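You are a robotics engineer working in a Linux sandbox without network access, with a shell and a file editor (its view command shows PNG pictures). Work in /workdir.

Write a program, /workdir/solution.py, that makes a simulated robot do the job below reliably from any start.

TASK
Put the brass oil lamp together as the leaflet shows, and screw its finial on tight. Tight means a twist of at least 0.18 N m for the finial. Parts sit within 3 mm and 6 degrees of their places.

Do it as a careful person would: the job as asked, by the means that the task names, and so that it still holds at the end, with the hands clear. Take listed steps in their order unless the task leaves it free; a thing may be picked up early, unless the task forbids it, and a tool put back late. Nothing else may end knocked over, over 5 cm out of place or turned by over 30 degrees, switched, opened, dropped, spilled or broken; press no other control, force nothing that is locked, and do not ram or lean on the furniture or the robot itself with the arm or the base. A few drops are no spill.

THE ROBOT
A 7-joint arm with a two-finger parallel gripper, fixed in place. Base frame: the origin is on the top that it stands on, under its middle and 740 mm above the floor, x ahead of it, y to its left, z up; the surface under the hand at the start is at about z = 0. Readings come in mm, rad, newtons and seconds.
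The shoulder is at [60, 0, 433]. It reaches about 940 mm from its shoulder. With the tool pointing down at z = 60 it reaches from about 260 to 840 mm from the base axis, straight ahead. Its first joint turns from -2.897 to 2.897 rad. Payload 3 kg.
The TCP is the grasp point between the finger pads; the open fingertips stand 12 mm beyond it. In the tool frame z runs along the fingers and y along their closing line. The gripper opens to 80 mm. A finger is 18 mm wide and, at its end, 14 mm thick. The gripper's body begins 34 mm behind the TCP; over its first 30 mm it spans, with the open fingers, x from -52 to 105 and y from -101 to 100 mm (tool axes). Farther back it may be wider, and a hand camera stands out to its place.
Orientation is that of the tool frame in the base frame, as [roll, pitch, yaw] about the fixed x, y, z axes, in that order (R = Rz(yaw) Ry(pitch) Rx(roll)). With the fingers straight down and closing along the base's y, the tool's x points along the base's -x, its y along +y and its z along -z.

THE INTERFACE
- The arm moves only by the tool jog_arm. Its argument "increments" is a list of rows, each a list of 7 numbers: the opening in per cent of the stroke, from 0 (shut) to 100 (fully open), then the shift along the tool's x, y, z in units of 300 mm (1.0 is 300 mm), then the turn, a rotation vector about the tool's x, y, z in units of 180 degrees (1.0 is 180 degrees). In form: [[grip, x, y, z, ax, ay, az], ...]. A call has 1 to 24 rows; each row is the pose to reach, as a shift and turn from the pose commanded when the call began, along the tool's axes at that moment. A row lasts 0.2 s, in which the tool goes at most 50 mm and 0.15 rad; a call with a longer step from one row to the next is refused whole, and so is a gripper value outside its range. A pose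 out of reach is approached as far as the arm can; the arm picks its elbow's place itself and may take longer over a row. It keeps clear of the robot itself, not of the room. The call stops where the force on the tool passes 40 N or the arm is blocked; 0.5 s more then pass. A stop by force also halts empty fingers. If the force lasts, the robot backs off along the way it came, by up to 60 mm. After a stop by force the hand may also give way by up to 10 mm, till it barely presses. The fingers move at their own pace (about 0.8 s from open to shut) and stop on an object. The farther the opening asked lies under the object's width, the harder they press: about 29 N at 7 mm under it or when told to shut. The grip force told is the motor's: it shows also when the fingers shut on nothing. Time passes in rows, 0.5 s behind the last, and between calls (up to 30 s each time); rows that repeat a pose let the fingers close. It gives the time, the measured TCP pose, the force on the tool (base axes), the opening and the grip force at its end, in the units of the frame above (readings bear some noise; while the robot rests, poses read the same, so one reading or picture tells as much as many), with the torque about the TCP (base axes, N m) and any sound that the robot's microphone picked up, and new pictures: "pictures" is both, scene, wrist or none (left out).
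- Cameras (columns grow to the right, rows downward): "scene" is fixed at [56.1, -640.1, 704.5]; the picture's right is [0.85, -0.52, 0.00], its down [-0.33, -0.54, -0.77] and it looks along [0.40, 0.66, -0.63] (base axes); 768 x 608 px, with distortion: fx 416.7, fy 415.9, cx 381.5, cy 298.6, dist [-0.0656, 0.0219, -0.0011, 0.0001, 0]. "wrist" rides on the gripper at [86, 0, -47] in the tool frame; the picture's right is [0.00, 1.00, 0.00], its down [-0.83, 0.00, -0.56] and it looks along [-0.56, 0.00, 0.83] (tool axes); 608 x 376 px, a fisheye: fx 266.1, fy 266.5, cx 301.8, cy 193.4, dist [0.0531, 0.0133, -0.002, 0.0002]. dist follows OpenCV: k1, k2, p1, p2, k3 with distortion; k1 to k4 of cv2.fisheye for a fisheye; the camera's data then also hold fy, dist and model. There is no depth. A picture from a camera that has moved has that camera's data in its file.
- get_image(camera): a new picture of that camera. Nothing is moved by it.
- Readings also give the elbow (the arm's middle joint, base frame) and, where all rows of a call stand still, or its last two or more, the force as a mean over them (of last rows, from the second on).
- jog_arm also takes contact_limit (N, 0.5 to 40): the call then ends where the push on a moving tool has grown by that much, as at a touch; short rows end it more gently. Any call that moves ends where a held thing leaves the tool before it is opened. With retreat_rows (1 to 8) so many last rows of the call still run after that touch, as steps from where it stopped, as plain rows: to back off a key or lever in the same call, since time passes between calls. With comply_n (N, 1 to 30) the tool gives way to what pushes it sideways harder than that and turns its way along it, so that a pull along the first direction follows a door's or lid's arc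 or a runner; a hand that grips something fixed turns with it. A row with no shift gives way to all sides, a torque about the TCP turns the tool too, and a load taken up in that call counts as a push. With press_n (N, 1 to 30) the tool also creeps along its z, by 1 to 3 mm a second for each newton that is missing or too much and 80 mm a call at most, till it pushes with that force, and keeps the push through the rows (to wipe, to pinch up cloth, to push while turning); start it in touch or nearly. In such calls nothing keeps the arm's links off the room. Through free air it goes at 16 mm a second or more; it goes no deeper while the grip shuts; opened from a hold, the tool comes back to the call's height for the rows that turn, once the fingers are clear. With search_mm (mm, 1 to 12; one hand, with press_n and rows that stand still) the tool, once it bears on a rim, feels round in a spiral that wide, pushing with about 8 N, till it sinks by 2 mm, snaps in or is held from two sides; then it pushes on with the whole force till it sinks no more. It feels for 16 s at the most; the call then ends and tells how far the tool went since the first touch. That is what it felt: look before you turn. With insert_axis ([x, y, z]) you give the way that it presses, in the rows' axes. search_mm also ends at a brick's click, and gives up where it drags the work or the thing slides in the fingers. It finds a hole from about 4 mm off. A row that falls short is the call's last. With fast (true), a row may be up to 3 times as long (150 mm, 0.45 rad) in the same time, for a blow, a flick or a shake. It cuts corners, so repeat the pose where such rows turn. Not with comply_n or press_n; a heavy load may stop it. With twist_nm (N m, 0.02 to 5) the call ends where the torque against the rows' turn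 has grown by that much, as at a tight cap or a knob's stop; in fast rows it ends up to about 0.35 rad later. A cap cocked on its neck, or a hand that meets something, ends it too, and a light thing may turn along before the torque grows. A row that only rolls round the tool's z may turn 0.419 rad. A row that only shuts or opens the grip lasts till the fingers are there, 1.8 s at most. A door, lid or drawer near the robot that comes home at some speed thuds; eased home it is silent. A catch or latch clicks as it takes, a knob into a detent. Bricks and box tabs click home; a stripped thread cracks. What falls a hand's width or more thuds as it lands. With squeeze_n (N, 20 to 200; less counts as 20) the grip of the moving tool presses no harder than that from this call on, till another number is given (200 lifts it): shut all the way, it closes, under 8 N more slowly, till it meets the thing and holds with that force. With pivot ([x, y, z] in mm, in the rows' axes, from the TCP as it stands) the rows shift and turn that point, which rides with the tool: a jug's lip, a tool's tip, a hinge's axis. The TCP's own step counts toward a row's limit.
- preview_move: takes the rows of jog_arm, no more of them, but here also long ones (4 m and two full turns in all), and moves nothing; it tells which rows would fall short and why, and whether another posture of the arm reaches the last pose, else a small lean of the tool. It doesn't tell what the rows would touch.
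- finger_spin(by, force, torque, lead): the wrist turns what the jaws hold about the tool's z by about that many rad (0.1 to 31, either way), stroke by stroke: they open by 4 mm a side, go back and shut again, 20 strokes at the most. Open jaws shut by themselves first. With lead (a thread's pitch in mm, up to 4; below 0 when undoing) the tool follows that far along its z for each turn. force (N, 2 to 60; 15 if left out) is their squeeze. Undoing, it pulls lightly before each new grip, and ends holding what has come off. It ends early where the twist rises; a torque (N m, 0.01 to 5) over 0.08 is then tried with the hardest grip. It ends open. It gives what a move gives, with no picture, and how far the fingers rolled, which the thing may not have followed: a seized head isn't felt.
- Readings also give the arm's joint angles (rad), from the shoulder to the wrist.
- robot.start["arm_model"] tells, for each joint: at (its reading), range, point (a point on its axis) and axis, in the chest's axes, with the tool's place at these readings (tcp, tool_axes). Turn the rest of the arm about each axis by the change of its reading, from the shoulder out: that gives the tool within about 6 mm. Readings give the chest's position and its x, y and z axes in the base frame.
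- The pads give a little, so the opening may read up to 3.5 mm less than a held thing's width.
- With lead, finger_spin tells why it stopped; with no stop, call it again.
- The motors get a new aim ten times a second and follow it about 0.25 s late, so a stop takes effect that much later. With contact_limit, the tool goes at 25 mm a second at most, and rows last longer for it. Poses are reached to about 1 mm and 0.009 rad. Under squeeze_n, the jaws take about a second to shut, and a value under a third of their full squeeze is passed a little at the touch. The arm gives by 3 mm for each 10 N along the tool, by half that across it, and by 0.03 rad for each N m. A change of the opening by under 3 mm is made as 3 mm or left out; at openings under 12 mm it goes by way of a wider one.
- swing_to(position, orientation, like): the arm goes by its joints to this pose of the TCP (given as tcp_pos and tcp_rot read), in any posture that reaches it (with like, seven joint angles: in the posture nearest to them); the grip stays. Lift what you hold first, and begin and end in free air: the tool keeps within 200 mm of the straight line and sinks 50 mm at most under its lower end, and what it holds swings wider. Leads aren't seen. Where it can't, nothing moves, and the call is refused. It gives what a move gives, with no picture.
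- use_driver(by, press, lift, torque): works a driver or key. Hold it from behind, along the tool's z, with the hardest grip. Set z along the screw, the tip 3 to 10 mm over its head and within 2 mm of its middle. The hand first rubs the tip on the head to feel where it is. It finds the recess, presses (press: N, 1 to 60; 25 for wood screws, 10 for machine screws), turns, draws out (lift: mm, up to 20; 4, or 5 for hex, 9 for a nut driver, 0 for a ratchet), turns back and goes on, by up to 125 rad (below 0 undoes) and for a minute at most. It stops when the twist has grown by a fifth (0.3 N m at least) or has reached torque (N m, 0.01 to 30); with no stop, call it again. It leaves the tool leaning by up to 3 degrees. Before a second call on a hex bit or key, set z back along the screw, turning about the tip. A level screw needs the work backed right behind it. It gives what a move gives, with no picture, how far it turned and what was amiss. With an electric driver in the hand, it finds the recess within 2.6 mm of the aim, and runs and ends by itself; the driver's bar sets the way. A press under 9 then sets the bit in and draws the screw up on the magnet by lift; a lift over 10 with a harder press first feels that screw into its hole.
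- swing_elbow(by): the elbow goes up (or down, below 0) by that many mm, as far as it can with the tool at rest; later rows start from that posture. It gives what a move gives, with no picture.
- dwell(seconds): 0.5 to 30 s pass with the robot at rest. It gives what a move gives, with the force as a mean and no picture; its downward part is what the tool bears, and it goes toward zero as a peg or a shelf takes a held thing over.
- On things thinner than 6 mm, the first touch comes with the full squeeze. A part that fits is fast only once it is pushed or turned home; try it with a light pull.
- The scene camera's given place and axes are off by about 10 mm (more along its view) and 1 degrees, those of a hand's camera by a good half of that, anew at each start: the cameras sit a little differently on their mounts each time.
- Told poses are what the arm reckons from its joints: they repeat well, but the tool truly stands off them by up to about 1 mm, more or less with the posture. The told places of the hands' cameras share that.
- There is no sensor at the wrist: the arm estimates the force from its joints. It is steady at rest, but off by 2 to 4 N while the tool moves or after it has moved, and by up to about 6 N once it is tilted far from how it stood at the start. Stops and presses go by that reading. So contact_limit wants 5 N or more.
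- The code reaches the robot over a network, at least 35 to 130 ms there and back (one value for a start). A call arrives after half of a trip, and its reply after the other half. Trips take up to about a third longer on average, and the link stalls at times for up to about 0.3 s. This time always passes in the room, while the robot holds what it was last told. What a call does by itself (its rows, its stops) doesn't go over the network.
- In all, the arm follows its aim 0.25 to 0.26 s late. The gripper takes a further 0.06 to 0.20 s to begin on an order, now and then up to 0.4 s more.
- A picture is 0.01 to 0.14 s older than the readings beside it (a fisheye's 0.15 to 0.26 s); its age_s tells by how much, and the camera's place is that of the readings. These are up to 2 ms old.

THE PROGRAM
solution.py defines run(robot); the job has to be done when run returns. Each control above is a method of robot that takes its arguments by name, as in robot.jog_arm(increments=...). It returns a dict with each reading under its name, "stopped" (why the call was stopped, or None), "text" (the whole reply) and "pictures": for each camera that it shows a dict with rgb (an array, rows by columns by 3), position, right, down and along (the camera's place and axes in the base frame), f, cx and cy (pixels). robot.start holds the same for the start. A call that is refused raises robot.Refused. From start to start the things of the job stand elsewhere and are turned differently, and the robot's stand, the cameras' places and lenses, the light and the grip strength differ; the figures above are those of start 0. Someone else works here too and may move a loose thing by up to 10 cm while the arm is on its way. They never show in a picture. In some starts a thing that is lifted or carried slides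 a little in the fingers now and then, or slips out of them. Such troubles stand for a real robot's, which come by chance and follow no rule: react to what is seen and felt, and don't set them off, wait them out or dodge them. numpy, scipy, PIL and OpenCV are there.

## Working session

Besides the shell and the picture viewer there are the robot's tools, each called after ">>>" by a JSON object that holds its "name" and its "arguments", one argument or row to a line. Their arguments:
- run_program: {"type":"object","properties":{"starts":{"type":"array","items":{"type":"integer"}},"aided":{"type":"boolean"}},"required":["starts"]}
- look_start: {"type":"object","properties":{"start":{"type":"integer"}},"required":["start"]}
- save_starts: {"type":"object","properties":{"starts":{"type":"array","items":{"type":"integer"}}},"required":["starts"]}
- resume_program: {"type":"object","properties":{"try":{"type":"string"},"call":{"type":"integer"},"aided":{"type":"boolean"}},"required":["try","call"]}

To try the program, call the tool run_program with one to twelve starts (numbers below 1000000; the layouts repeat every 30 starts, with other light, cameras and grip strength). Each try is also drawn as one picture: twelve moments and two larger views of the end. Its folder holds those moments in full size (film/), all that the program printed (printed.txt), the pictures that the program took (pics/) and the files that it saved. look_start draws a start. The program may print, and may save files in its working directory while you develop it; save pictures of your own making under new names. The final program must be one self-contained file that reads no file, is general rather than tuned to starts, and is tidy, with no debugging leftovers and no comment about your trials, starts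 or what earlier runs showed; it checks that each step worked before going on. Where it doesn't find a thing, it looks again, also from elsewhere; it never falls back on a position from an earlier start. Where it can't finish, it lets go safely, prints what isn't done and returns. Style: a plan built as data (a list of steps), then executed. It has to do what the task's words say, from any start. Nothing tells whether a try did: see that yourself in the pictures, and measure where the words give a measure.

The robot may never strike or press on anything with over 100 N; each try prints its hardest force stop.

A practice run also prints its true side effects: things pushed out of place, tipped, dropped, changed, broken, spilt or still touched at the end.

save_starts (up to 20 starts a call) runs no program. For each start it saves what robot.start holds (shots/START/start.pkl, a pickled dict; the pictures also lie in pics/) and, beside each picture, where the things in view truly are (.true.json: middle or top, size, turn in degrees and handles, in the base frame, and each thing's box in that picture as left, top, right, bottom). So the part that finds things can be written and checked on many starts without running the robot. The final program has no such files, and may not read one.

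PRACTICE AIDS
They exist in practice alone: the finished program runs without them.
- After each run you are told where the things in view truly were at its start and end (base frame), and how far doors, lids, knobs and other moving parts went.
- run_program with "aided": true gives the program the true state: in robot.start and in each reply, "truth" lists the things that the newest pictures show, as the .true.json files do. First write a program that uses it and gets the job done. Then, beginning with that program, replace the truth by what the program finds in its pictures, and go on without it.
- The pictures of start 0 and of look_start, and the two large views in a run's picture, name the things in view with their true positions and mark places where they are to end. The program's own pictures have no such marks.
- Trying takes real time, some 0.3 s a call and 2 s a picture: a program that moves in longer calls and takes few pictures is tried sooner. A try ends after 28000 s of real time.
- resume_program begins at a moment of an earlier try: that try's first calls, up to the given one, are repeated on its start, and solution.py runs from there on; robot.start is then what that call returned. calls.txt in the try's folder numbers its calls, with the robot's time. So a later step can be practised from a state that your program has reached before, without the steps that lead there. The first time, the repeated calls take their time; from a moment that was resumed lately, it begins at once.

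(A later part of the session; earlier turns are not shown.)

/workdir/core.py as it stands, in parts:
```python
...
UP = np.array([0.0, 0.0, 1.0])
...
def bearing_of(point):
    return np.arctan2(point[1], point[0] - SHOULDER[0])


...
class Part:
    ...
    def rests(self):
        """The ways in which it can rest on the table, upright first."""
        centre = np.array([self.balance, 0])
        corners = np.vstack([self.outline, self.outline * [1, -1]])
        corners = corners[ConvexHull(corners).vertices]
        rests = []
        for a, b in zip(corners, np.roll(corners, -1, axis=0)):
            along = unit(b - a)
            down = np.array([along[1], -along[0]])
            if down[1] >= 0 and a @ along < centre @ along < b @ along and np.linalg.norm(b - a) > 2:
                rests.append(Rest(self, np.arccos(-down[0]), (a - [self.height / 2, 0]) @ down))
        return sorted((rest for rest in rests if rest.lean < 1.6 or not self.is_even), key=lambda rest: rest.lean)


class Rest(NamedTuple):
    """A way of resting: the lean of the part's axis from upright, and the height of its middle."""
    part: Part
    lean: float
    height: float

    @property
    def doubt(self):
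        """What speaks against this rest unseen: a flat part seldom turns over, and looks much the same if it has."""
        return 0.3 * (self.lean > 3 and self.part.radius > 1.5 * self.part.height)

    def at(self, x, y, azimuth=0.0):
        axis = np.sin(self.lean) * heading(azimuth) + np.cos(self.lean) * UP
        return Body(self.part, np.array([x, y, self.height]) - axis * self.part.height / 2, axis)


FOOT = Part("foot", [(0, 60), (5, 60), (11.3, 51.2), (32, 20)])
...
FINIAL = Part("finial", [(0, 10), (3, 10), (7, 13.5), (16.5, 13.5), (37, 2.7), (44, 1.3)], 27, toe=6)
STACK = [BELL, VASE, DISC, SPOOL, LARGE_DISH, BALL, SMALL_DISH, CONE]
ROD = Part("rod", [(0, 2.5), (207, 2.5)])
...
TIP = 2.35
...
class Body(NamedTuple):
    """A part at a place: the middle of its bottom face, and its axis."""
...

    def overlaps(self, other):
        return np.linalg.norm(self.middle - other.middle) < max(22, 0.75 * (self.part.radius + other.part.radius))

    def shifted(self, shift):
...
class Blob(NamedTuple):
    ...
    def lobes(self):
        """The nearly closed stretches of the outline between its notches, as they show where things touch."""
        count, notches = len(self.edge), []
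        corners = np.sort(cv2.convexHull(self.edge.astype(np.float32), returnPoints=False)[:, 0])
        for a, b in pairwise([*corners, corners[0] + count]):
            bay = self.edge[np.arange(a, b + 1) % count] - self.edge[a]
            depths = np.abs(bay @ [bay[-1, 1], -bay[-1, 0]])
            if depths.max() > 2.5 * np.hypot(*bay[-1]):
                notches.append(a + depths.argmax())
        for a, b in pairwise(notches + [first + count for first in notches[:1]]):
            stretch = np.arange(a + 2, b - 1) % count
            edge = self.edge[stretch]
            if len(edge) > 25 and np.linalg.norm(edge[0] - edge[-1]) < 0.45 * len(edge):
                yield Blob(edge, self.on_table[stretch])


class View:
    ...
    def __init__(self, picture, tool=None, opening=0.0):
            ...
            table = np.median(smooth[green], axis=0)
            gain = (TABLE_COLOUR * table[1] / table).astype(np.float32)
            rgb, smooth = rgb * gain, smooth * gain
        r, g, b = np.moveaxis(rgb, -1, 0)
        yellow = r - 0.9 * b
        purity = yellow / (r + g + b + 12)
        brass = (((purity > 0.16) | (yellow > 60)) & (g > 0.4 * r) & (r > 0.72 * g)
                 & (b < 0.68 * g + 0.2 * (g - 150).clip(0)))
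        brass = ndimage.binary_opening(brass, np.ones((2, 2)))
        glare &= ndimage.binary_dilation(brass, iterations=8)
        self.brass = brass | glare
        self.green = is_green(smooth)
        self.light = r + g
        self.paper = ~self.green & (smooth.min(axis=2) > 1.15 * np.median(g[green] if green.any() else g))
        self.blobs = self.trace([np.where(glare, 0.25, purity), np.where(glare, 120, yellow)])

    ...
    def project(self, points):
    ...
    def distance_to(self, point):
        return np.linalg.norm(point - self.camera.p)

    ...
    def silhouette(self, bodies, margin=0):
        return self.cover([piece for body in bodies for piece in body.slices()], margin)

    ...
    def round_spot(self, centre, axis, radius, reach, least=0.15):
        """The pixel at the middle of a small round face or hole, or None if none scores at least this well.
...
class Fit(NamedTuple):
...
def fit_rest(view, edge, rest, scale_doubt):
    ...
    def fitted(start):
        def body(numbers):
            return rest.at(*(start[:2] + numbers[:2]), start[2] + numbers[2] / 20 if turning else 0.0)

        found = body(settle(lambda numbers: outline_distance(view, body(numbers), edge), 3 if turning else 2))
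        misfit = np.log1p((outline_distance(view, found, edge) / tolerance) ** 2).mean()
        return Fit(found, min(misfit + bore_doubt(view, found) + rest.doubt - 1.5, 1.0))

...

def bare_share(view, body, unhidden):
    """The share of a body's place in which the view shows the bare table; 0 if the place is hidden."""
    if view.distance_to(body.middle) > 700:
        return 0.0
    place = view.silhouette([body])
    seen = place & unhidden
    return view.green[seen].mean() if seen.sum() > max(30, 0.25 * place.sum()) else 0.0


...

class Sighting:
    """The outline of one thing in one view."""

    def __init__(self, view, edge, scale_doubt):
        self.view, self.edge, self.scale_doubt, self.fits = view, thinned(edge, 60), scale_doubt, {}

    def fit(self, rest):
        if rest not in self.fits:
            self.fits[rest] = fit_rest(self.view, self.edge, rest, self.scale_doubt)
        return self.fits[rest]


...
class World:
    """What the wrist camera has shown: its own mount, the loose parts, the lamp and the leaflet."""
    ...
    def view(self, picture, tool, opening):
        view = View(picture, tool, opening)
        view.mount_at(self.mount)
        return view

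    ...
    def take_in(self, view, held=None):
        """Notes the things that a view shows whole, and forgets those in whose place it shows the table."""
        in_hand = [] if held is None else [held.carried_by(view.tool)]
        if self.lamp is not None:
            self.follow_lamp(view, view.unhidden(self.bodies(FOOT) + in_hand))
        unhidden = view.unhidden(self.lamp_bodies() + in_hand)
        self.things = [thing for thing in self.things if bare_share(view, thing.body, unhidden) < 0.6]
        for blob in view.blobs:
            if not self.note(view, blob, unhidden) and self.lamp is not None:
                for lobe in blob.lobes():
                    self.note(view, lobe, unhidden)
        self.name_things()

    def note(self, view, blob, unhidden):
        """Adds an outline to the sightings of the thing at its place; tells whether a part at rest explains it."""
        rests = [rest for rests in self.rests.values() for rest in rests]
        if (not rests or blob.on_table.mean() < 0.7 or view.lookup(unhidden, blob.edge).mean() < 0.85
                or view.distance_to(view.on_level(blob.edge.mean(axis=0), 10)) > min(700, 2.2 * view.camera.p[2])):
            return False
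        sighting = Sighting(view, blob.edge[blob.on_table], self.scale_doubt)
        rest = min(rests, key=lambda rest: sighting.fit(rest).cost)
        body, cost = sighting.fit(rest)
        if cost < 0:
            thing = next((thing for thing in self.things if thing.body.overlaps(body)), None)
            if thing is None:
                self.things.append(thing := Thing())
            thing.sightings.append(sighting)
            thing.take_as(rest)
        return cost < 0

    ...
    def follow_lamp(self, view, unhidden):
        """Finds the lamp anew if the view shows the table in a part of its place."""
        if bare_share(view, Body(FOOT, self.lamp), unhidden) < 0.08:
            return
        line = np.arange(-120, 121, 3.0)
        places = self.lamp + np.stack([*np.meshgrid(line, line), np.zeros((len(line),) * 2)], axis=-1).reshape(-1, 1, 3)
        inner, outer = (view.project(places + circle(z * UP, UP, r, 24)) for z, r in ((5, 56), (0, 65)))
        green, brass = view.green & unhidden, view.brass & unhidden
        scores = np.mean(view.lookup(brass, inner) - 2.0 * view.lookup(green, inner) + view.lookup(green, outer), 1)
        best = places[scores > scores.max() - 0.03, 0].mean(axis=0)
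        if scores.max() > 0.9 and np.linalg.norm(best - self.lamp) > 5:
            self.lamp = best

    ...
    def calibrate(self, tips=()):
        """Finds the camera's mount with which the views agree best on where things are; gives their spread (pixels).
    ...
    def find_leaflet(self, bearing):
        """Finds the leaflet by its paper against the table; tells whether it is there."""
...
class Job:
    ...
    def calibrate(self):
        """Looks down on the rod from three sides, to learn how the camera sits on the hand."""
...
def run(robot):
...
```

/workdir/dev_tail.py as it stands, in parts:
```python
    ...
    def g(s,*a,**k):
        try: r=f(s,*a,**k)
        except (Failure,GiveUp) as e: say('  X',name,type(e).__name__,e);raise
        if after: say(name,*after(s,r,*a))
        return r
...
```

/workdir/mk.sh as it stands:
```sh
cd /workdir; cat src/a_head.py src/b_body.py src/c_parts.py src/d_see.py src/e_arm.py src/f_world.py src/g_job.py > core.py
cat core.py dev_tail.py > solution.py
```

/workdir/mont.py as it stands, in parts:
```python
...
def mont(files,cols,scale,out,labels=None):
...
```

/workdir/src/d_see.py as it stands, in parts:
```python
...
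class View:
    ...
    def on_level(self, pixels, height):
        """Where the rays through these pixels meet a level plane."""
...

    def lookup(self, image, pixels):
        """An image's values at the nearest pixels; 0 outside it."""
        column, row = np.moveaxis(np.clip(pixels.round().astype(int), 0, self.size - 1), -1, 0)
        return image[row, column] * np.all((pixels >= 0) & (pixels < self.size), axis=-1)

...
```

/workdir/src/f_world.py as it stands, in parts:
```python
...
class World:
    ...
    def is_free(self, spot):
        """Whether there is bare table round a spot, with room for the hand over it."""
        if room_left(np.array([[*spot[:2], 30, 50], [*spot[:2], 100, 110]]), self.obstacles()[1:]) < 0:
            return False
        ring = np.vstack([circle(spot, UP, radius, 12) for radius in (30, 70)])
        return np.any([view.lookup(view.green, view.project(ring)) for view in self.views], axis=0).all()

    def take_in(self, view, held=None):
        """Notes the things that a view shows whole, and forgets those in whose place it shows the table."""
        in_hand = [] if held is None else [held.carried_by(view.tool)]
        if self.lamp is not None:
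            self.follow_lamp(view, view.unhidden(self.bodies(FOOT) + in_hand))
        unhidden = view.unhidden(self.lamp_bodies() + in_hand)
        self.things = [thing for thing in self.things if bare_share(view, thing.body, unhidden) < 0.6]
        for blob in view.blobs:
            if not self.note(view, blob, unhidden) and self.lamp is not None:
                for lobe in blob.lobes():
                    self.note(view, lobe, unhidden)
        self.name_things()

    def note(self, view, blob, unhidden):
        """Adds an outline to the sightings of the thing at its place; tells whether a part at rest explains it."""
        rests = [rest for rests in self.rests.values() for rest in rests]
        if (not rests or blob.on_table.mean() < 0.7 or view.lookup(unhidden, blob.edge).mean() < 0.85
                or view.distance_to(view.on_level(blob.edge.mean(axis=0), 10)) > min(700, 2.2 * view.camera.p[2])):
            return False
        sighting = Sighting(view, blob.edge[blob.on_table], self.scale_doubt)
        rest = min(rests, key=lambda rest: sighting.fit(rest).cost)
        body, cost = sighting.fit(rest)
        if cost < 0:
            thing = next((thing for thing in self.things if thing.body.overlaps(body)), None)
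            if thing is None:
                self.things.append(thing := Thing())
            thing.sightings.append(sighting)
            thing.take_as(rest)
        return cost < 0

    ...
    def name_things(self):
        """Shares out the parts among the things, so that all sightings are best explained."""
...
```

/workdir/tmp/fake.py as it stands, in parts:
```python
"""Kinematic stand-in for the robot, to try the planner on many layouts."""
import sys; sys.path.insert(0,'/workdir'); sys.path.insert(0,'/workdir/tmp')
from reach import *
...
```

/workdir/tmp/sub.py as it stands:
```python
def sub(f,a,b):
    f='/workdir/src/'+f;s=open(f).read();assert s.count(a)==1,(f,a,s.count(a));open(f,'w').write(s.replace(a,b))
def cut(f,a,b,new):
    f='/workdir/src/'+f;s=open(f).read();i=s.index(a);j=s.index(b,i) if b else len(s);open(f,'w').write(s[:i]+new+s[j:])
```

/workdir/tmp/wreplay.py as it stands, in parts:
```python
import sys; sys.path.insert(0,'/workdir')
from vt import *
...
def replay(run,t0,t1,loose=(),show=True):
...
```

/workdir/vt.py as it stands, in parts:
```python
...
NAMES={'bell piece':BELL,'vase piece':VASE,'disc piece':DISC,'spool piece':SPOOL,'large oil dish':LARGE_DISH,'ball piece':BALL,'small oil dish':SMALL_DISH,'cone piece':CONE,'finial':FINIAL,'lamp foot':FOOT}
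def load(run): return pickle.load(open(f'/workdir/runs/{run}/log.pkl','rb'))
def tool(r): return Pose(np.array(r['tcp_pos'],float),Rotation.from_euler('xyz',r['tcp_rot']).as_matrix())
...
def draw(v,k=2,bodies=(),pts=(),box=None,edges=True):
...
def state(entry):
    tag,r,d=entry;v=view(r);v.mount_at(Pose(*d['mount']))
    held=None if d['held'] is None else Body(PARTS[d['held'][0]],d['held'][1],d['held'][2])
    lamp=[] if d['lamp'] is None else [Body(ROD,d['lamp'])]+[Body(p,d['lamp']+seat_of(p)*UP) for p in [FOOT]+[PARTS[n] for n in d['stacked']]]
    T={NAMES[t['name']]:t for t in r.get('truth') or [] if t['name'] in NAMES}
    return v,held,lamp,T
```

```bash
cd /workdir && cat > tmp/e5.py <<'EOF'
import sys; sys.path.insert(0,'/workdir/tmp')
from sub import *
sub('d_see.py','''        brass = ndimage.binary_opening(brass, np.ones((2, 2)))
''','''        level = np.median(g[green] if green.any() else g)
        brass = ndimage.binary_opening(brass, np.ones((2, 2)))
        brass = ndimage.binary_propagation(brass & (r > 0.5 * level), np.ones((3, 3)), brass)
''')
sub('d_see.py','''1.15 * np.median(g[green] if green.any() else g))''','''1.15 * level)''')
sub('d_see.py','''        """The nearly closed stretches of the outline between its notches, as they show where things touch."""''',
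'''        """The nearly closed or long, curved stretches between the outline's notches, which show where things touch."""''')
sub('d_see.py','''np.linalg.norm(edge[0] - edge[-1]) < 0.45 * len(edge):''','''np.linalg.norm(edge[0] - edge[-1]) < (0.9 if len(edge) > 70 else 0.45) * len(edge):''')
cut('d_see.py','def bare_share(','',
'''def share_of(mask, view, body, unhidden, reach=700):
    """The share of a body's place that a mask takes up in a view; 0 if the place is hidden or farther than reach."""
    if view.distance_to(body.middle) > reach:
        return 0.0
    place = view.silhouette([body])
    seen = place & unhidden
    return mask[seen].mean() if seen.sum() > max(30, 0.25 * place.sum()) else 0.0
''')
sub('f_world.py','''and forgets those in whose place it shows the table."""''','''and forgets those in whose place it shows table, or no brass."""''')
sub('f_world.py','''        self.things = [thing for thing in self.things if bare_share(view, thing.body, unhidden) < 0.6]
''','''        self.things = [thing for thing in self.things if share_of(view.green, view, thing.body, unhidden) < 0.6
                       and share_of(~view.brass, view, thing.body, unhidden, 220) < 0.85]
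''')
sub('f_world.py','bare_share(view, Body(FOOT, self.lamp), unhidden)','share_of(view.green, view, Body(FOOT, self.lamp), unhidden)')
sub('f_world.py','blob.on_table.mean() < 0.7 ','blob.on_table.mean() < 0.58 ')
sub('c_parts.py','''    def overlaps(self, other):
        return np.linalg.norm(self.middle - other.middle) < max(22, 0.75 * (self.part.radius + other.part.radius))
''','''    def may_be(self, other):
        """Whether two bodies are too close to be different things."""
        return np.linalg.norm(self.middle - other.middle) < max(22, 1.5 * self.part.radius * (self.part is other.part))
''')
sub('f_world.py','thing.body.overlaps(body)','thing.body.may_be(body)')
EOF
python3 tmp/e5.py; sh mk.sh; awk 'length>120' core.py; cat > tmp/wr2.py <<'EOF'
import sys; sys.path.insert(0,'/workdir');sys.path.insert(0,'/workdir/tmp')
from wreplay import *
replay(sys.argv[1],float(sys.argv[2]),float(sys.argv[3]),sys.argv[4:])
EOF
grep STAGED runs/046_start371/trace.txt runs/046_start376/trace.txt runs/044_start336/trace.txt | grep large
export OMP_NUM_THREADS=1
t1=$(grep "STAGED large" runs/046_start371/trace.txt | awk '{print $1}'); t2=$(grep "STAGED large" runs/046_start376/trace.txt | awk '{print $1}'); t3=$(grep "STAGED large" runs/044_start336/trace.txt | awk '{print $1}')
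(python3 tmp/wr2.py 046_start371 $t1 $(python3 -c "print($t1+30)") "small dish" > tmp/o1.txt; python3 tmp/wr2.py 046_start361 355 388 > tmp/o4.txt) & (python3 tmp/wr2.py 046_start376 $t2 $(python3 -c "print($t2+30)") "small dish" > tmp/o2.txt;  python3 tmp/wr2.py 044_start336 $t3 $(python3 -c "print($t3+30)") "ball" > tmp/o3.txt); wait; tail -n 8 tmp/o[1-4].txt | cut -c1-220
```

```text
runs/046_start371/trace.txt: 707.7 STAGED large dish foot [363.7 -50.1  32.5]
runs/046_start376/trace.txt: 452.1 STAGED large dish leaflet [593.4 209.9  36. ]
runs/044_start336/trace.txt: 510.7 STAGED large dish leaflet [651.8  54.5  35.2]
==> tmp/o1.txt <==
75 713 look_down_on [('small dish', [340.0, -88.0, 11.0], np.float64(0.0))] TRUE [353.0, -36.0, 17.0] 15
76 718 look_down_on [('small dish', [340.0, -88.0, 11.0], np.float64(0.0))] TRUE [353.0, -36.0, 17.0] 15
77 721 look_down_on [('small dish', [340.0, -88.0, 11.0], np.float64(0.0))] TRUE [353.0, -36.0, 17.0] 15
78 724 look_down_on [('small dish', [340.0, -88.0, 11.0], np.float64(0.0))] TRUE [353.0, -36.0, 17.0] 15
79 728 look_down_on [('small dish', [340.0, -88.0, 11.0], np.float64(0.0))] TRUE [353.0, -36.0, 17.0] 15
80 731 look_down_on [('small dish', [340.0, -88.0, 11.0], np.float64(0.0))] TRUE [353.0, -36.0, 17.0] 15
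81 735 look_down_on [('small dish', [340.0, -88.0, 11.0], np.float64(0.0))] TRUE [353.0, -36.0, 17.0] 15

==> tmp/o2.txt <==
51 455 look_down_on [('small dish', [603.0, 265.0, 11.0], np.float64(0.0)), ('large dish', [591.0, 206.0, 13.0], np.float64(0.0))] TRUE [591.0, 203.0, 16.0] 12
52 459 look_down_on [('small dish', [603.0, 265.0, 11.0], np.float64(0.0)), ('large dish', [591.0, 206.0, 13.0], np.float64(0.0))] TRUE [591.0, 203.0, 16.0] 12
53 462 look_down_on [('small dish', [599.0, 265.0, 11.0], np.float64(0.0)), ('large dish', [591.0, 206.0, 13.0], np.float64(0.0))] TRUE [591.0, 203.0, 16.0] 12
54 465 look_down_on [('small dish', [599.0, 265.0, 11.0], np.float64(0.0)), ('large dish', [591.0, 206.0, 13.0], np.float64(0.0)), ('?finial', [454.0, 389.0, 14.0], np.float64(1.6))] TRUE [591.0, 203.0, 16.0] 12
55 469 look_down_on [('small dish', [599.0, 265.0, 11.0], np.float64(0.0)), ('large dish', [591.0, 206.0, 13.0], np.float64(0.0)), ('?finial', [454.0, 389.0, 14.0], np.float64(1.6))] TRUE [591.0, 203.0, 16.0] 12
56 472 look_down_on [('small dish', [602.0, 266.0, 11.0], np.float64(0.0)), ('large dish', [591.0, 206.0, 13.0], np.float64(0.0)), ('?finial', [454.0, 389.0, 14.0], np.float64(1.6))] TRUE [591.0, 203.0, 16.0] 12
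57 475 look_down_on [('small dish', [604.0, 264.0, 11.0], np.float64(0.0)), ('large dish', [591.0, 206.0, 13.0], np.float64(0.0)), ('?finial', [454.0, 389.0, 14.0], np.float64(1.6))] TRUE [591.0, 203.0, 16.0] 12
58 482 look_down_on [('small dish', [604.0, 264.0, 11.0], np.float64(0.0)), ('large dish', [591.0, 206.0, 13.0], np.float64(0.0)), ('?finial', [454.0, 389.0, 14.0], np.float64(1.6))] TRUE [591.0, 203.0, 16.0] 12

==> tmp/o3.txt <==
57 514 look_down_on [('ball', [604.0, 60.0, 10.0], np.float64(0.0))] TRUE [629.0, 27.0, 18.0] 17
58 520 look_down_on [('ball', [604.0, 60.0, 10.0], np.float64(0.0))] TRUE [629.0, 27.0, 18.0] 17
59 523 look_down_on [('ball', [604.0, 60.0, 10.0], np.float64(0.0))] TRUE [629.0, 27.0, 18.0] 17
60 526 look_down_on [('ball', [604.0, 60.0, 10.0], np.float64(0.0))] TRUE [629.0, 27.0, 18.0] 17
61 530 look_down_on [('ball', [604.0, 60.0, 10.0], np.float64(0.0))] TRUE [629.0, 27.0, 18.0] 17
62 532 look_down_on [('ball', [604.0, 60.0, 10.0], np.float64(0.0))] TRUE [629.0, 27.0, 18.0] 17

==> tmp/o4.txt <==
40 369 look_down_on [('spool', [518.0, 341.0, 12.0], np.float64(0.0))] TRUE [518.0, 343.0, 12.0] 0
41 384 take [('spool', [518.0, 341.0, 12.0], np.float64(0.0))] TRUE [518.0, 343.0, 12.0] 0
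42 386 take [('spool', [518.0, 341.0, 12.0], np.float64(0.0))] TRUE [518.0, 343.0, 12.0] 0
```

```bash
cd /workdir && for s in 353 380 367; do echo == $s; awk '/STAGED small/,/sits_at small dish True/' runs/046_start$s/trace.txt | grep -v "  pic \|swing off\|detour\|sits_at" | sed 's/q \[[^]]*\]//; s/array//g; s/stopped in row.*//' | cut -c1-140 | head -14; done; echo; awk '/STAGED large/,/sits_at large dish True/' runs/046_start367/trace.txt | grep -v "  pic \|swing off\|detour\|sits_at" | sed 's/q \[[^]]*\]//; s/array//g; s/stopped in row.*//' | cut -c1-140 | tail -22 | head -14;  awk '/STAGED ball/,/sits_at ball True/' runs/046_start367/trace.txt | grep "take \|put_down \[\|X \|search " | grep -v "  pic " | sed 's/q \[[^]]*\]//; s/array//g; s/stopped in row.*//' | cut -c1-150
```

```text
== 353
 738.2 STAGED small dish high [470.  152.8 195.2]
 740.7 search ['finial', 'cone', 'small dish']
 746.2     close small dish moved [ 0.1 -0.4  0. ] lean 0 err [-0.1  0.6  0. ] tilt 0
 749.0     close small dish moved [ 0.1 -0.5  0. ] lean 0 err [-0.   0.5  0. ] tilt 0
 751.4   ! jog_arm thread>fetch>stand_up>take>move tcp [469.8 152.7  25.2] gap 34.2 F [1.9, 1.8, 2.5] 
 751.4   X take Failure the fingers met something on their way to the small dish
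 760.4     close small dish moved [ 0.2 -0.5  0. ] lean 0 err [ 0.1 -0.6  0. ] tilt 0
 763.1     close small dish moved [ 0.3 -0.6  0. ] lean 0 err [ 0.2 -0.7  0. ] tilt 0
 765.7   ! jog_arm thread>fetch>stand_up>take>move tcp [470.8 152.6  25.2] gap 34.2 F [2.8, 1.9, 3.3] 
 765.7   X take Failure the fingers met something on their way to the small dish
 776.9 take small dish moving_grips False  tilt -0.52 gap 34.2 N 0.0
 787.6     close small dish moved [-0.1  0.1  0. ] lean 0 err [0.1 0.3 0. ] tilt 0
 790.8     close small dish moved [-0.3  0.1  0. ] lean 0 err [-0.2  0.3  0. ] tilt 0
 795.5     close small dish moved [ 0.2  0.5 -0. ] lean 0 err [ 0.   0.7 -0. ] tilt 0
== 380
 724.1 STAGED small dish high [484.9 426.8 166. ]
 726.4 search ['finial', 'cone', 'small dish']
 734.6     close small dish moved [ 2.   1.5 -0. ] lean 0 err [ 1.4  1.3 -0. ] tilt 0
 739.5   ! jog_arm thread>fetch>stand_up>take>move tcp [486.3 429.1  26. ] gap 33.5 F [1.0, 0.5, 0.9] 
 739.5   X take Failure the fingers met something on their way to the small dish
 748.4     close small dish moved [ 1.   0.4 -0. ] lean 0 err [-0.6 -0.8 -0. ] tilt 0
 750.9     close small dish moved [1.3 0.1 0. ] lean 0 err [-0.3 -1.1  0. ] tilt 0
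 753.4   ! jog_arm thread>fetch>stand_up>take>move tcp [485.5 427.6  25.3] gap 33.5 F [2.1, 1.9, 2.0] 
 753.4   X take Failure the fingers met something on their way to the small dish
 762.4     close small dish moved [0.4 1.6 0. ] lean 0 err [-1.1  0.4  0. ] tilt 0
 764.9     close small dish moved [ 0.4  1.4 -0. ] lean 0 err [-1.1  0.3 -0. ] tilt 0
 767.4   ! jog_arm thread>fetch>stand_up>take>move tcp [484.8 428.1  25.5] gap 33.5 F [-1.3, -1.3, 1.0] 
 767.4   X take Failure the fingers met something on their way to the small dish
 781.5 take small dish moving_grips False  tilt -0.40 gap 33.5 N 0.0
== 367
1289.5 STAGED small dish foot [ 336.8 -116.3   32.2]
1294.3 search ['cone', 'finial', 'small dish']
1306.6     close small dish moved [ 1.  -0.6  0. ] lean 0 err [ 0.8 -0.4  0. ] tilt 0
1309.3     close small dish moved [0.9 0.4 0. ] lean 0 err [0.8 0.6 0. ] tilt 0
1311.8   ! jog_arm thread>fetch>stand_up>take>move tcp [ 335.9 -117.3   25.2] gap 33.5 F [-4.1, -0.7, 3.7] 
1311.8   X take Failure the fingers met something on their way to the small dish
1323.8     close small dish moved [ 0.2 -2.2 -0. ] lean 0 err [ 0.1 -2.  -0. ] tilt 0
1328.0 take small dish moving_grips False  tilt -0.40 gap 33.5 N 0.1
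1336.7     close small dish moved [ 0.2  0.4 -0. ] lean 0 err [ 0.2  0.1 -0. ] tilt 0
1339.6     close small dish moved [0.2 0.5 0. ] lean 0 err [0.2 0.3 0. ] tilt 0
1344.4     close small dish moved [ 0.1 -0.6  0. ] lean 0 err [ 0.2 -0.3  0. ] tilt 0
1347.3 take small dish threading_grips True  tilt 0.72 gap 21.7 N 22.7
1356.2     close small dish moved [-0.3  0.  -1.5] lean 0 err [-0.3  0.9  0.8] tilt 11
1356.2     close small dish moved [-0.3  0.  -1.5] lean 0 err [-0.3  0.9  0.8] tilt 11

 670.6     height large dish None [467.0, -26.0, 17.0]
 673.4     height large dish None [467.0, -26.0, 17.0]
 677.9     height large dish None [467.0, -26.0, 17.0]
 684.6 search ['ball', 'cone', 'finial', 'small dish', 'large dish']
 689.6     close large dish moved [-1.4 -1.2 -0. ] lean 0 err [-3.5 -1.1 -4. ] tilt 15
 692.1     close large dish False
 694.8   ! jog_arm thread>fetch>take>move tcp [464.6 -26.6  28.2] gap 33.7 F [3.5, 1.6, 2.6] 
 694.8   X take Failure the fingers met something on their way to the large dish
 700.8     close large dish moved [-0.9 -1.3 -0. ] lean 0 err [-3.  -1.2 -4. ] tilt 15
 703.3     close large dish False
 706.1   ! jog_arm thread>fetch>take>move tcp [466.  -26.8  27.6] gap 33.9 F [2.3, 1.4, 2.9] 
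 706.1   X take Failure the fingers met something on their way to the large dish
 712.0     close large dish moved [-0.7 -1.1 -0. ] lean 0 err [-3.8 -1.  -4. ] tilt 15
 714.5     close large dish False
 786.4 search ['cone', 'finial', 'small dish', 'ball']
 797.6 take ball threading_grips False  tilt 0.72 gap 46.2 N 0.1
 815.5 take ball moving_grips True  tilt -0.52 gap 29.5 N 21.9
 835.6 put_down [('finial', ([502.6, 210.1,  13.5]), ([0.4, 0.9, 0. ])), ('ball', ([363.1, 259.2,  13.6]), ([-0.8,  0.3,  0.5]))]
 848.1 take ball moving_grips False  tilt -0.12 gap 45.5 N 0.1
 866.7   X check_hold Failure the ball slipped out of the fingers
 866.7   X take Failure the ball slipped out of the fingers
 892.3 take ball moving_grips False  tilt 0.60 gap 45.8 N 0.0
 901.6 take ball threading_grips False  tilt 0.72 gap 45.8 N 0.1
 921.0   X check_hold Failure the ball slipped out of the fingers
 921.0   X take Failure the ball slipped out of the fingers
 946.1 search ['cone', 'finial', 'small dish', 'ball']
 964.9 take ball moving_grips True  tilt -0.53 gap 29.1 N 22.5
 987.0 put_down [('finial', ([503.2, 209.1,  13.5]), ([0.4, 0.9, 0. ])), ('ball', ([360. , 348. ,  13.6]), ([-0.8,  0.3,  0.5]))]
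 997.8 take ball moving_grips False  tilt -0.12 gap 46.2 N 0.1
1006.3 take ball moving_grips False  tilt 0.90 gap 46.2 N 0.1
1024.2 take ball moving_grips True  tilt 0.90 gap 29.1 N 21.9
1040.4 put_down [('finial', ([502.8, 209.3,  13.5]), ([0.4, 0.9, 0. ]))]
1045.7 search ['cone', 'finial', 'small dish', 'ball']
1055.3 take ball threading_grips False  tilt 0.72 gap 46.1 N 0.0
1073.6 take ball moving_grips True  tilt -0.53 gap 29.3 N 21.9
1091.7 put_down [('finial', ([503. , 209.5,  13.5]), ([0.4, 0.9, 0. ])), ('ball', ([398.7, 393.9,  13.6]), ([-0.8, -0.1,  0.5]))]
1101.2 take ball moving_grips False  tilt 0.75 gap 46.1 N 0.0
1109.1 search ['cone', 'finial', 'small dish', 'ball']
1129.0 take ball moving_grips True  tilt -0.52 gap 29.1 N 22.5
1148.4 put_down [('finial', ([503.7, 210.6,  13.5]), ([0.4, 0.9, 0. ])), ('ball', ([360.2, 347.8,  10. ]), ([0., 0., 1.]))]
1163.9 take ball threading_grips True  tilt 0.72 gap 29.4 N 22.4
1200.5 take ball moving_grips False  tilt -0.52 gap 46.1 N 0.1
1225.6   X visit OutOfReach no pose for it is in reach and clear
1225.6   X visit OutOfReach no pose for it is in reach and clear
1240.9 search ['cone', 'finial', 'small dish']
```

```bash
cd /workdir && cat > tmp/e6.py <<'EOF'
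import sys; sys.path.insert(0,'/workdir/tmp')
from sub import *
cut('c_parts.py','''    @property
    def doubt(self):''','    def at(self','')
sub('d_see.py',' + rest.doubt - 1.5',' - 1.5')
sub('c_parts.py','''        """The ways in which it can rest on the table, upright first."""
''','''        """The ways in which it can rest on the table and be gripped, upright first; a dish only stands."""
''')
sub('c_parts.py','''        return sorted((rest for rest in rests if rest.lean < 1.6 or not self.is_even), key=lambda rest: rest.lean)
''','''        most = 0.1 if self.width < 2 * self.radius else 1.6 if self.is_even else 4.0
        return sorted((rest for rest in rests if rest.lean < most), key=lambda rest: rest.lean)
''')
sub('f_world.py','''            if not self.note(view, blob, unhidden) and self.lamp is not None:
                for lobe in blob.lobes():
                    self.note(view, lobe, unhidden)
''','''            if not self.note(view, blob, unhidden, self.scale_doubt) and self.lamp is not None:
                for lobe in blob.lobes():
                    self.note(view, lobe, unhidden, PROPPED_DOUBT)
''')
sub('f_world.py','def note(self, view, blob, unhidden):','def note(self, view, blob, unhidden, scale_doubt):')
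sub('f_world.py','blob.edge[blob.on_table], self.scale_doubt)','blob.edge[blob.on_table], scale_doubt)')
sub('f_world.py','''class Sighting:''','''PROPPED_DOUBT = 0.03  # how much larger a part may look that leans on another


class Sighting:''')
EOF
python3 tmp/e6.py; sh mk.sh; awk 'length>120' core.py; export OMP_NUM_THREADS=1
python3 -c "
from core import *
for p in [FOOT]+STACK+[FINIAL]: print(p.name,[round(np.degrees(r.lean)) for r in p.rests])"
cat > tmp/sidev.py <<'EOF'
import sys; sys.path.insert(0,'/workdir')
from vt import *
ims=[];lab=[];L=load('046_start364');done=set()
for i,e in enumerate(L):
    tag,r,d=e
    if 'sits' not in tag or len(d['stacked']) in done: continue
    part=(STACK+[FINIAL])[len(d['stacked'])]
    v,held,lamp,T=state(e);t=T.get(part)
    if t is None or t['centre'][2]<35: continue
    done.add(len(d['stacked']));c=np.array(t['centre'],float);p=v.project(c);h=266*(max(part.radius,part.height/2)+8)/v.distance_to(c)
    im=draw(v,k=6,box=(p[0]-h,p[1]-h,p[0]+h,p[1]+h),edges=False,bodies=[Body(part,c-part.height/2*UP)])[::-1,::-1]
    ims.append(cv2.resize(im,(400,400),interpolation=cv2.INTER_AREA));lab.append(part.name)
mont(ims[:8],4,1,'tmp/sidev.png',lab)
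EOF
(python3 tmp/wr2.py 046_start371 707 725 "small dish" > tmp/o1.txt; python3 tmp/sidev.py) & (python3 tmp/wr2.py 044_start336 510 527 "ball" > tmp/o3.txt; python3 tmp/wr2.py 046_start376 452 470 "small dish" > tmp/o2.txt); wait; tail -n 8 tmp/o[1-3].txt | sed 's/np.float64//g' | cut -c1-220
```

```text
foot [0]
bell [0, 128, 180]
vase [0, 53, 113, 180]
disc [0, 90]
spool [0, 90]
large dish [0]
ball [0, 59, 90]
small dish [0]
cone [0, 90, 180]
finial [0, 90, 114, 180]
==> tmp/o1.txt <==
75 713 look_down_on [('small dish', [340.0, -88.0, 11.0], (0.0))] TRUE [353.0, -36.0, 17.0] 15
76 718 look_down_on [('small dish', [340.0, -88.0, 11.0], (0.0))] TRUE [353.0, -36.0, 17.0] 15
77 721 look_down_on [('small dish', [340.0, -88.0, 11.0], (0.0))] TRUE [353.0, -36.0, 17.0] 15
78 724 look_down_on [('small dish', [340.0, -88.0, 11.0], (0.0))] TRUE [353.0, -36.0, 17.0] 15

==> tmp/o2.txt <==
51 455 look_down_on [('small dish', [603.0, 265.0, 11.0], (0.0)), ('large dish', [591.0, 206.0, 13.0], (0.0))] TRUE [591.0, 203.0, 16.0] 12
52 459 look_down_on [('small dish', [603.0, 265.0, 11.0], (0.0)), ('large dish', [591.0, 206.0, 13.0], (0.0))] TRUE [591.0, 203.0, 16.0] 12
53 462 look_down_on [('small dish', [599.0, 265.0, 11.0], (0.0)), ('?small dish', [573.0, 198.0, 11.0], (0.0))] TRUE [591.0, 203.0, 16.0] 12
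54 465 look_down_on [('small dish', [599.0, 265.0, 11.0], (0.0)), ('?small dish', [573.0, 198.0, 11.0], (0.0)), ('?finial', [454.0, 389.0, 14.0], (1.6))] TRUE [591.0, 203.0, 16.0] 12
55 469 look_down_on [('small dish', [599.0, 265.0, 11.0], (0.0)), ('?small dish', [573.0, 198.0, 11.0], (0.0)), ('?finial', [454.0, 389.0, 14.0], (1.6))] TRUE [591.0, 203.0, 16.0] 12

==> tmp/o3.txt <==
57 514 look_down_on [('ball', [604.0, 60.0, 10.0], (0.0)), ('large dish', [627.0, 29.0, 13.0], (0.0))] TRUE [629.0, 27.0, 18.0] 17
58 520 look_down_on [('ball', [604.0, 60.0, 10.0], (0.0)), ('large dish', [627.0, 29.0, 13.0], (0.0))] TRUE [629.0, 27.0, 18.0] 17
59 523 look_down_on [('ball', [604.0, 60.0, 10.0], (0.0)), ('large dish', [627.0, 29.0, 13.0], (0.0))] TRUE [629.0, 27.0, 18.0] 17
60 526 look_down_on [('ball', [604.0, 60.0, 10.0], (0.0)), ('large dish', [627.0, 29.0, 13.0], (0.0))] TRUE [629.0, 27.0, 18.0] 17
```

View /workdir/tmp/sidev.png

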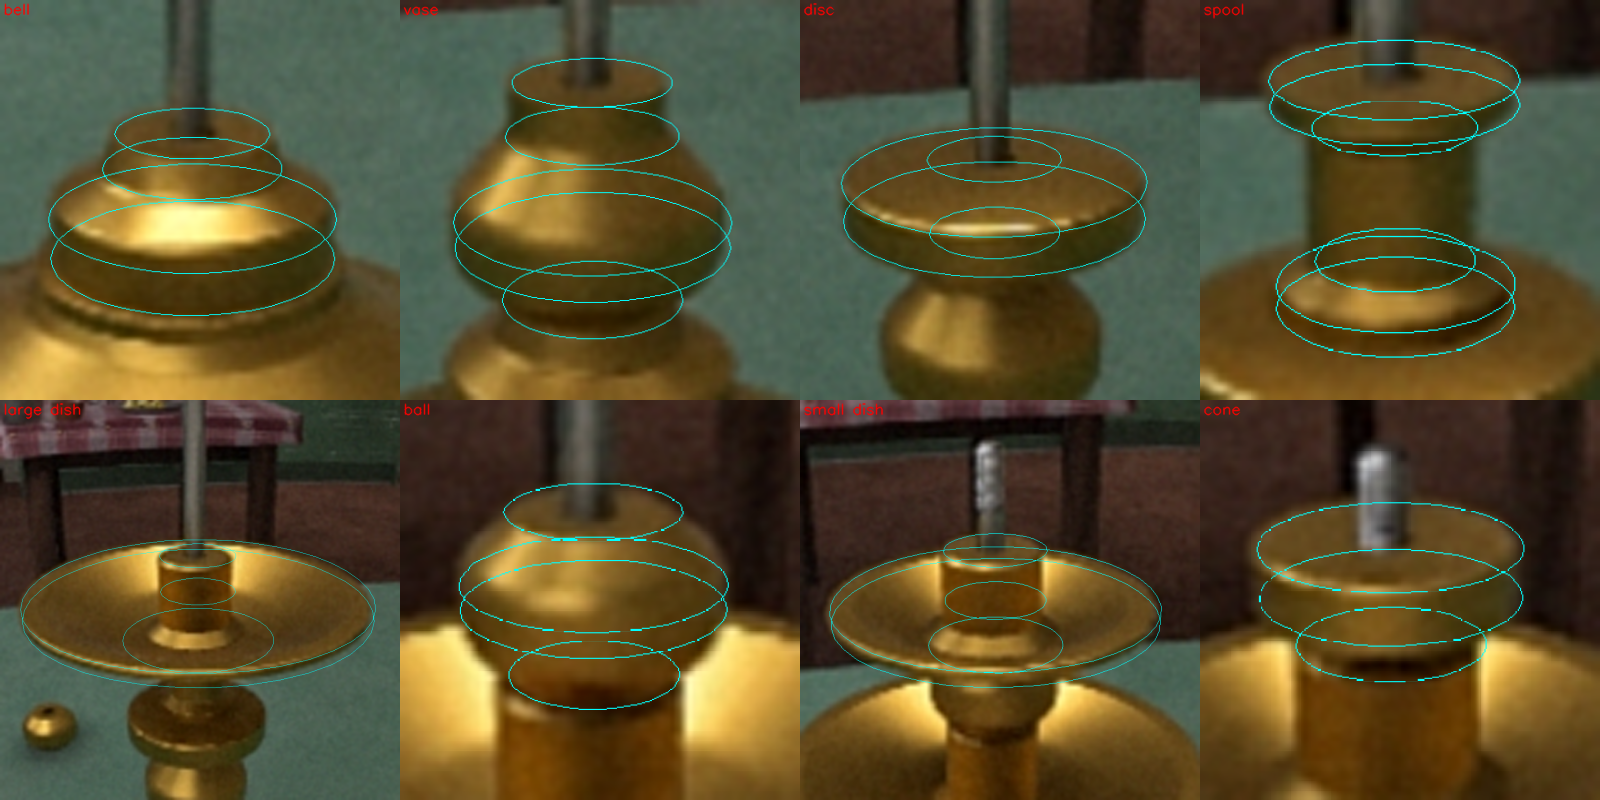

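```bash
cd /workdir && cat > tmp/e7.py <<'EOF'
import sys; sys.path.insert(0,'/workdir/tmp')
from sub import *
cut('f_world.py','''        for blob in view.blobs:
            if not self.note''','''        self.name_things()''','''        for blob in view.blobs:
            if view.slant(blob) < 2.2 and not self.note(view, blob, unhidden, self.scale_doubt) and self.lamp is not None:
                for lobe in blob.lobes():
                    if view.slant(lobe) < 1.4:
                        self.note(view, lobe, unhidden, PROPPED_DOUBT)
''')
cut('f_world.py','''        if (not rests or blob.on_table''','''            return False''','''        if not rests or blob.on_table.mean() < 0.58 or view.lookup(unhidden, blob.edge).mean() < 0.85:
''')
sub('d_see.py','''    def lookup(self, image, pixels):
''','''    def slant(self, blob):
        """How far off a patch on the table is, in heights of the camera; endless beyond the range that can be read."""
        distance = self.distance_to(self.on_level(blob.edge.mean(axis=0), 10))
        return distance / self.camera.p[2] if distance < 700 else np.inf

    def lookup(self, image, pixels):
''')
EOF
python3 tmp/e7.py; sed -n '/def take_in/,/return cost < 0/p' src/f_world.py
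```

```text
    def take_in(self, view, held=None):
        """Notes the things that a view shows whole, and forgets those in whose place it shows table, or no brass."""
        in_hand = [] if held is None else [held.carried_by(view.tool)]
        if self.lamp is not None:
            self.follow_lamp(view, view.unhidden(self.bodies(FOOT) + in_hand))
        unhidden = view.unhidden(self.lamp_bodies() + in_hand)
        self.things = [thing for thing in self.things if share_of(view.green, view, thing.body, unhidden) < 0.6
                       and share_of(~view.brass, view, thing.body, unhidden, 220) < 0.85]
        for blob in view.blobs:
            if view.slant(blob) < 2.2 and not self.note(view, blob, unhidden, self.scale_doubt) and self.lamp is not None:
                for lobe in blob.lobes():
                    if view.slant(lobe) < 1.4:
                        self.note(view, lobe, unhidden, PROPPED_DOUBT)
        self.name_things()

    def note(self, view, blob, unhidden, scale_doubt):
        """Adds an outline to the sightings of the thing at its place; tells whether a part at rest explains it."""
        rests = [rest for rests in self.rests.values() for rest in rests]
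        if not rests or blob.on_table.mean() < 0.58 or view.lookup(unhidden, blob.edge).mean() < 0.85:
            return False
        sighting = Sighting(view, blob.edge[blob.on_table], scale_doubt)
        rest = min(rests, key=lambda rest: sighting.fit(rest).cost)
        body, cost = sighting.fit(rest)
        if cost < 0:
            thing = next((thing for thing in self.things if thing.body.may_be(body)), None)
            if thing is None:
                self.things.append(thing := Thing())
            thing.sightings.append(sighting)
            thing.take_as(rest)
        return cost < 0
```

```bash
cd /workdir && cat > tmp/e8.py <<'EOF'
import sys; sys.path.insert(0,'/workdir/tmp')
from sub import *
cut('f_world.py','''        for blob in view.blobs:
            if view.slant''','''            return False''','''        for blob in view.blobs:
            if not self.note(view, blob, unhidden, self.scale_doubt, 2.2) and self.lamp is not None:
                for lobe in blob.lobes():
                    self.note(view, lobe, unhidden, PROPPED_DOUBT, 1.4)
        self.name_things()

    def note(self, view, blob, unhidden, scale_doubt, slant):
        """Adds an outline to the sightings of the thing at its place; tells whether a part at rest explains it.

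        slant is how far off it may be, in heights of the camera.
        """
        rests = [rest for rests in self.rests.values() for rest in rests]
        if (not rests or blob.on_table.mean() < 0.58 or view.lookup(unhidden, blob.edge).mean() < 0.85
                or view.distance_to(view.on_level(blob.edge.mean(axis=0), 10)) > min(700, slant * view.camera.p[2])):
''')
cut('d_see.py','    def slant(self, blob):','    def lookup(self, image','')
EOF
python3 tmp/e8.py; sh mk.sh; awk 'length>120' core.py; cat > tmp/surv.py <<'EOF'
import sys; sys.path.insert(0,'/workdir')
from vt import *
import glob,os
from multiprocessing import Pool
np.set_printoptions(suppress=True,precision=1,linewidth=200)
def one(run):
    L=load(os.path.basename(run));w=World(L[0][1]['pictures']['wrist'],tool(L[0][1]));T={};vs=[]
    for tag,r,d in L:
        if d['lamp'] is not None: break
        if 'calibrate' in tag and not vs and 'search' not in tag: w.calibrate();ok=w.find_leaflet(bearing_of(w.named[FOOT].body.base))
        v=w.view(r['pictures']['wrist'],tool(r),r['finger_gap']);w.take_in(v);w.views.append(v)
        if 'calibrate' in tag: vs.append(v)
        T|={NAMES[t['name']]:t for t in r['truth'] if t['name'] in NAMES}
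    w.scale_doubt=0;w.calibrate();tip=w.named[FOOT].body.base+ROD.height*UP
    tips=[(v,p) for v in vs if (p:=v.round_spot(tip,UP,TIP,6)) is not None];s=w.calibrate(tips)
    e={p.name:np.linalg.norm((t.body.middle-T[p]['centre'])[:2]) for p,t in w.named.items()}
    return '%s leaflet %s things %d named %d tips %d spread %.2f maxerr %.1f %s'%(run[5:],ok,len(w.things),len(w.named),len(tips),s,max(e.values()),max(e,key=e.get))
with Pool(2) as P:
    for o in P.imap(one,sorted(glob.glob('runs/046*')+glob.glob('runs/041*')+glob.glob('runs/044*')[:4])): print(o,flush=True)
EOF
OMP_NUM_THREADS=1 timeout 420 python3 tmp/surv.py
```

```text
041_start122 leaflet True things 10 named 10 tips 3 spread 0.12 maxerr 1.5 disc
041_start227 leaflet True things 10 named 10 tips 3 spread 0.11 maxerr 2.9 vase
041_start229 leaflet True things 10 named 10 tips 3 spread 0.10 maxerr 1.8 vase
041_start234 leaflet True things 10 named 10 tips 3 spread 0.14 maxerr 1.9 bell
041_start235 leaflet True things 10 named 10 tips 3 spread 0.13 maxerr 1.8 bell
041_start236 leaflet True things 10 named 10 tips 3 spread 0.14 maxerr 2.0 vase
041_start237 leaflet True things 10 named 10 tips 3 spread 0.12 maxerr 1.2 bell
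041_start238 leaflet True things 10 named 10 tips 3 spread 0.16 maxerr 1.1 small dish
041_start239 leaflet True things 10 named 10 tips 3 spread 0.15 maxerr 2.9 ball
041_start242 leaflet True things 10 named 10 tips 3 spread 0.10 maxerr 1.8 finial
041_start257 leaflet True things 10 named 10 tips 3 spread 0.12 maxerr 3.1 vase
041_start259 leaflet True things 10 named 10 tips 3 spread 0.19 maxerr 1.7 cone
044_start330 leaflet True things 10 named 10 tips 3 spread 0.16 maxerr 1.9 small dish
044_start334 leaflet True things 10 named 10 tips 3 spread 0.12 maxerr 1.6 bell
044_start342 leaflet True things 10 named 10 tips 3 spread 0.13 maxerr 1.9 large dish
044_start353 leaflet True things 10 named 10 tips 3 spread 0.15 maxerr 1.3 cone
046_start353 leaflet True things 10 named 10 tips 3 spread 0.11 maxerr 2.2 vase
046_start361 leaflet True things 10 named 10 tips 3 spread 0.11 maxerr 1.3 bell
046_start364 leaflet True things 10 named 10 tips 3 spread 0.13 maxerr 2.1 bell
046_start367 leaflet True things 10 named 10 tips 3 spread 0.17 maxerr 17.5 finial
046_start371 leaflet True things 10 named 10 tips 3 spread 0.11 maxerr 1.8 large dish
046_start376 leaflet True things 10 named 10 tips 3 spread 0.18 maxerr 1.9 bell
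046_start380 leaflet True things 10 named 10 tips 3 spread 0.15 maxerr 1.7 large dish
046_start385 leaflet True things 10 named 10 tips 3 spread 0.13 maxerr 2.0 bell
```

```bash
cd /workdir && cp -r src tmp/src_v10 && cp core.py solution.py && python3 -m pyflakes solution.py 2>/dev/null; python3 -c "import ast;ast.parse(open('solution.py').read())"; wc -l solution.py; grep -n "open(\|pickle\|truth" solution.py
```

```text
1751 solution.py
```

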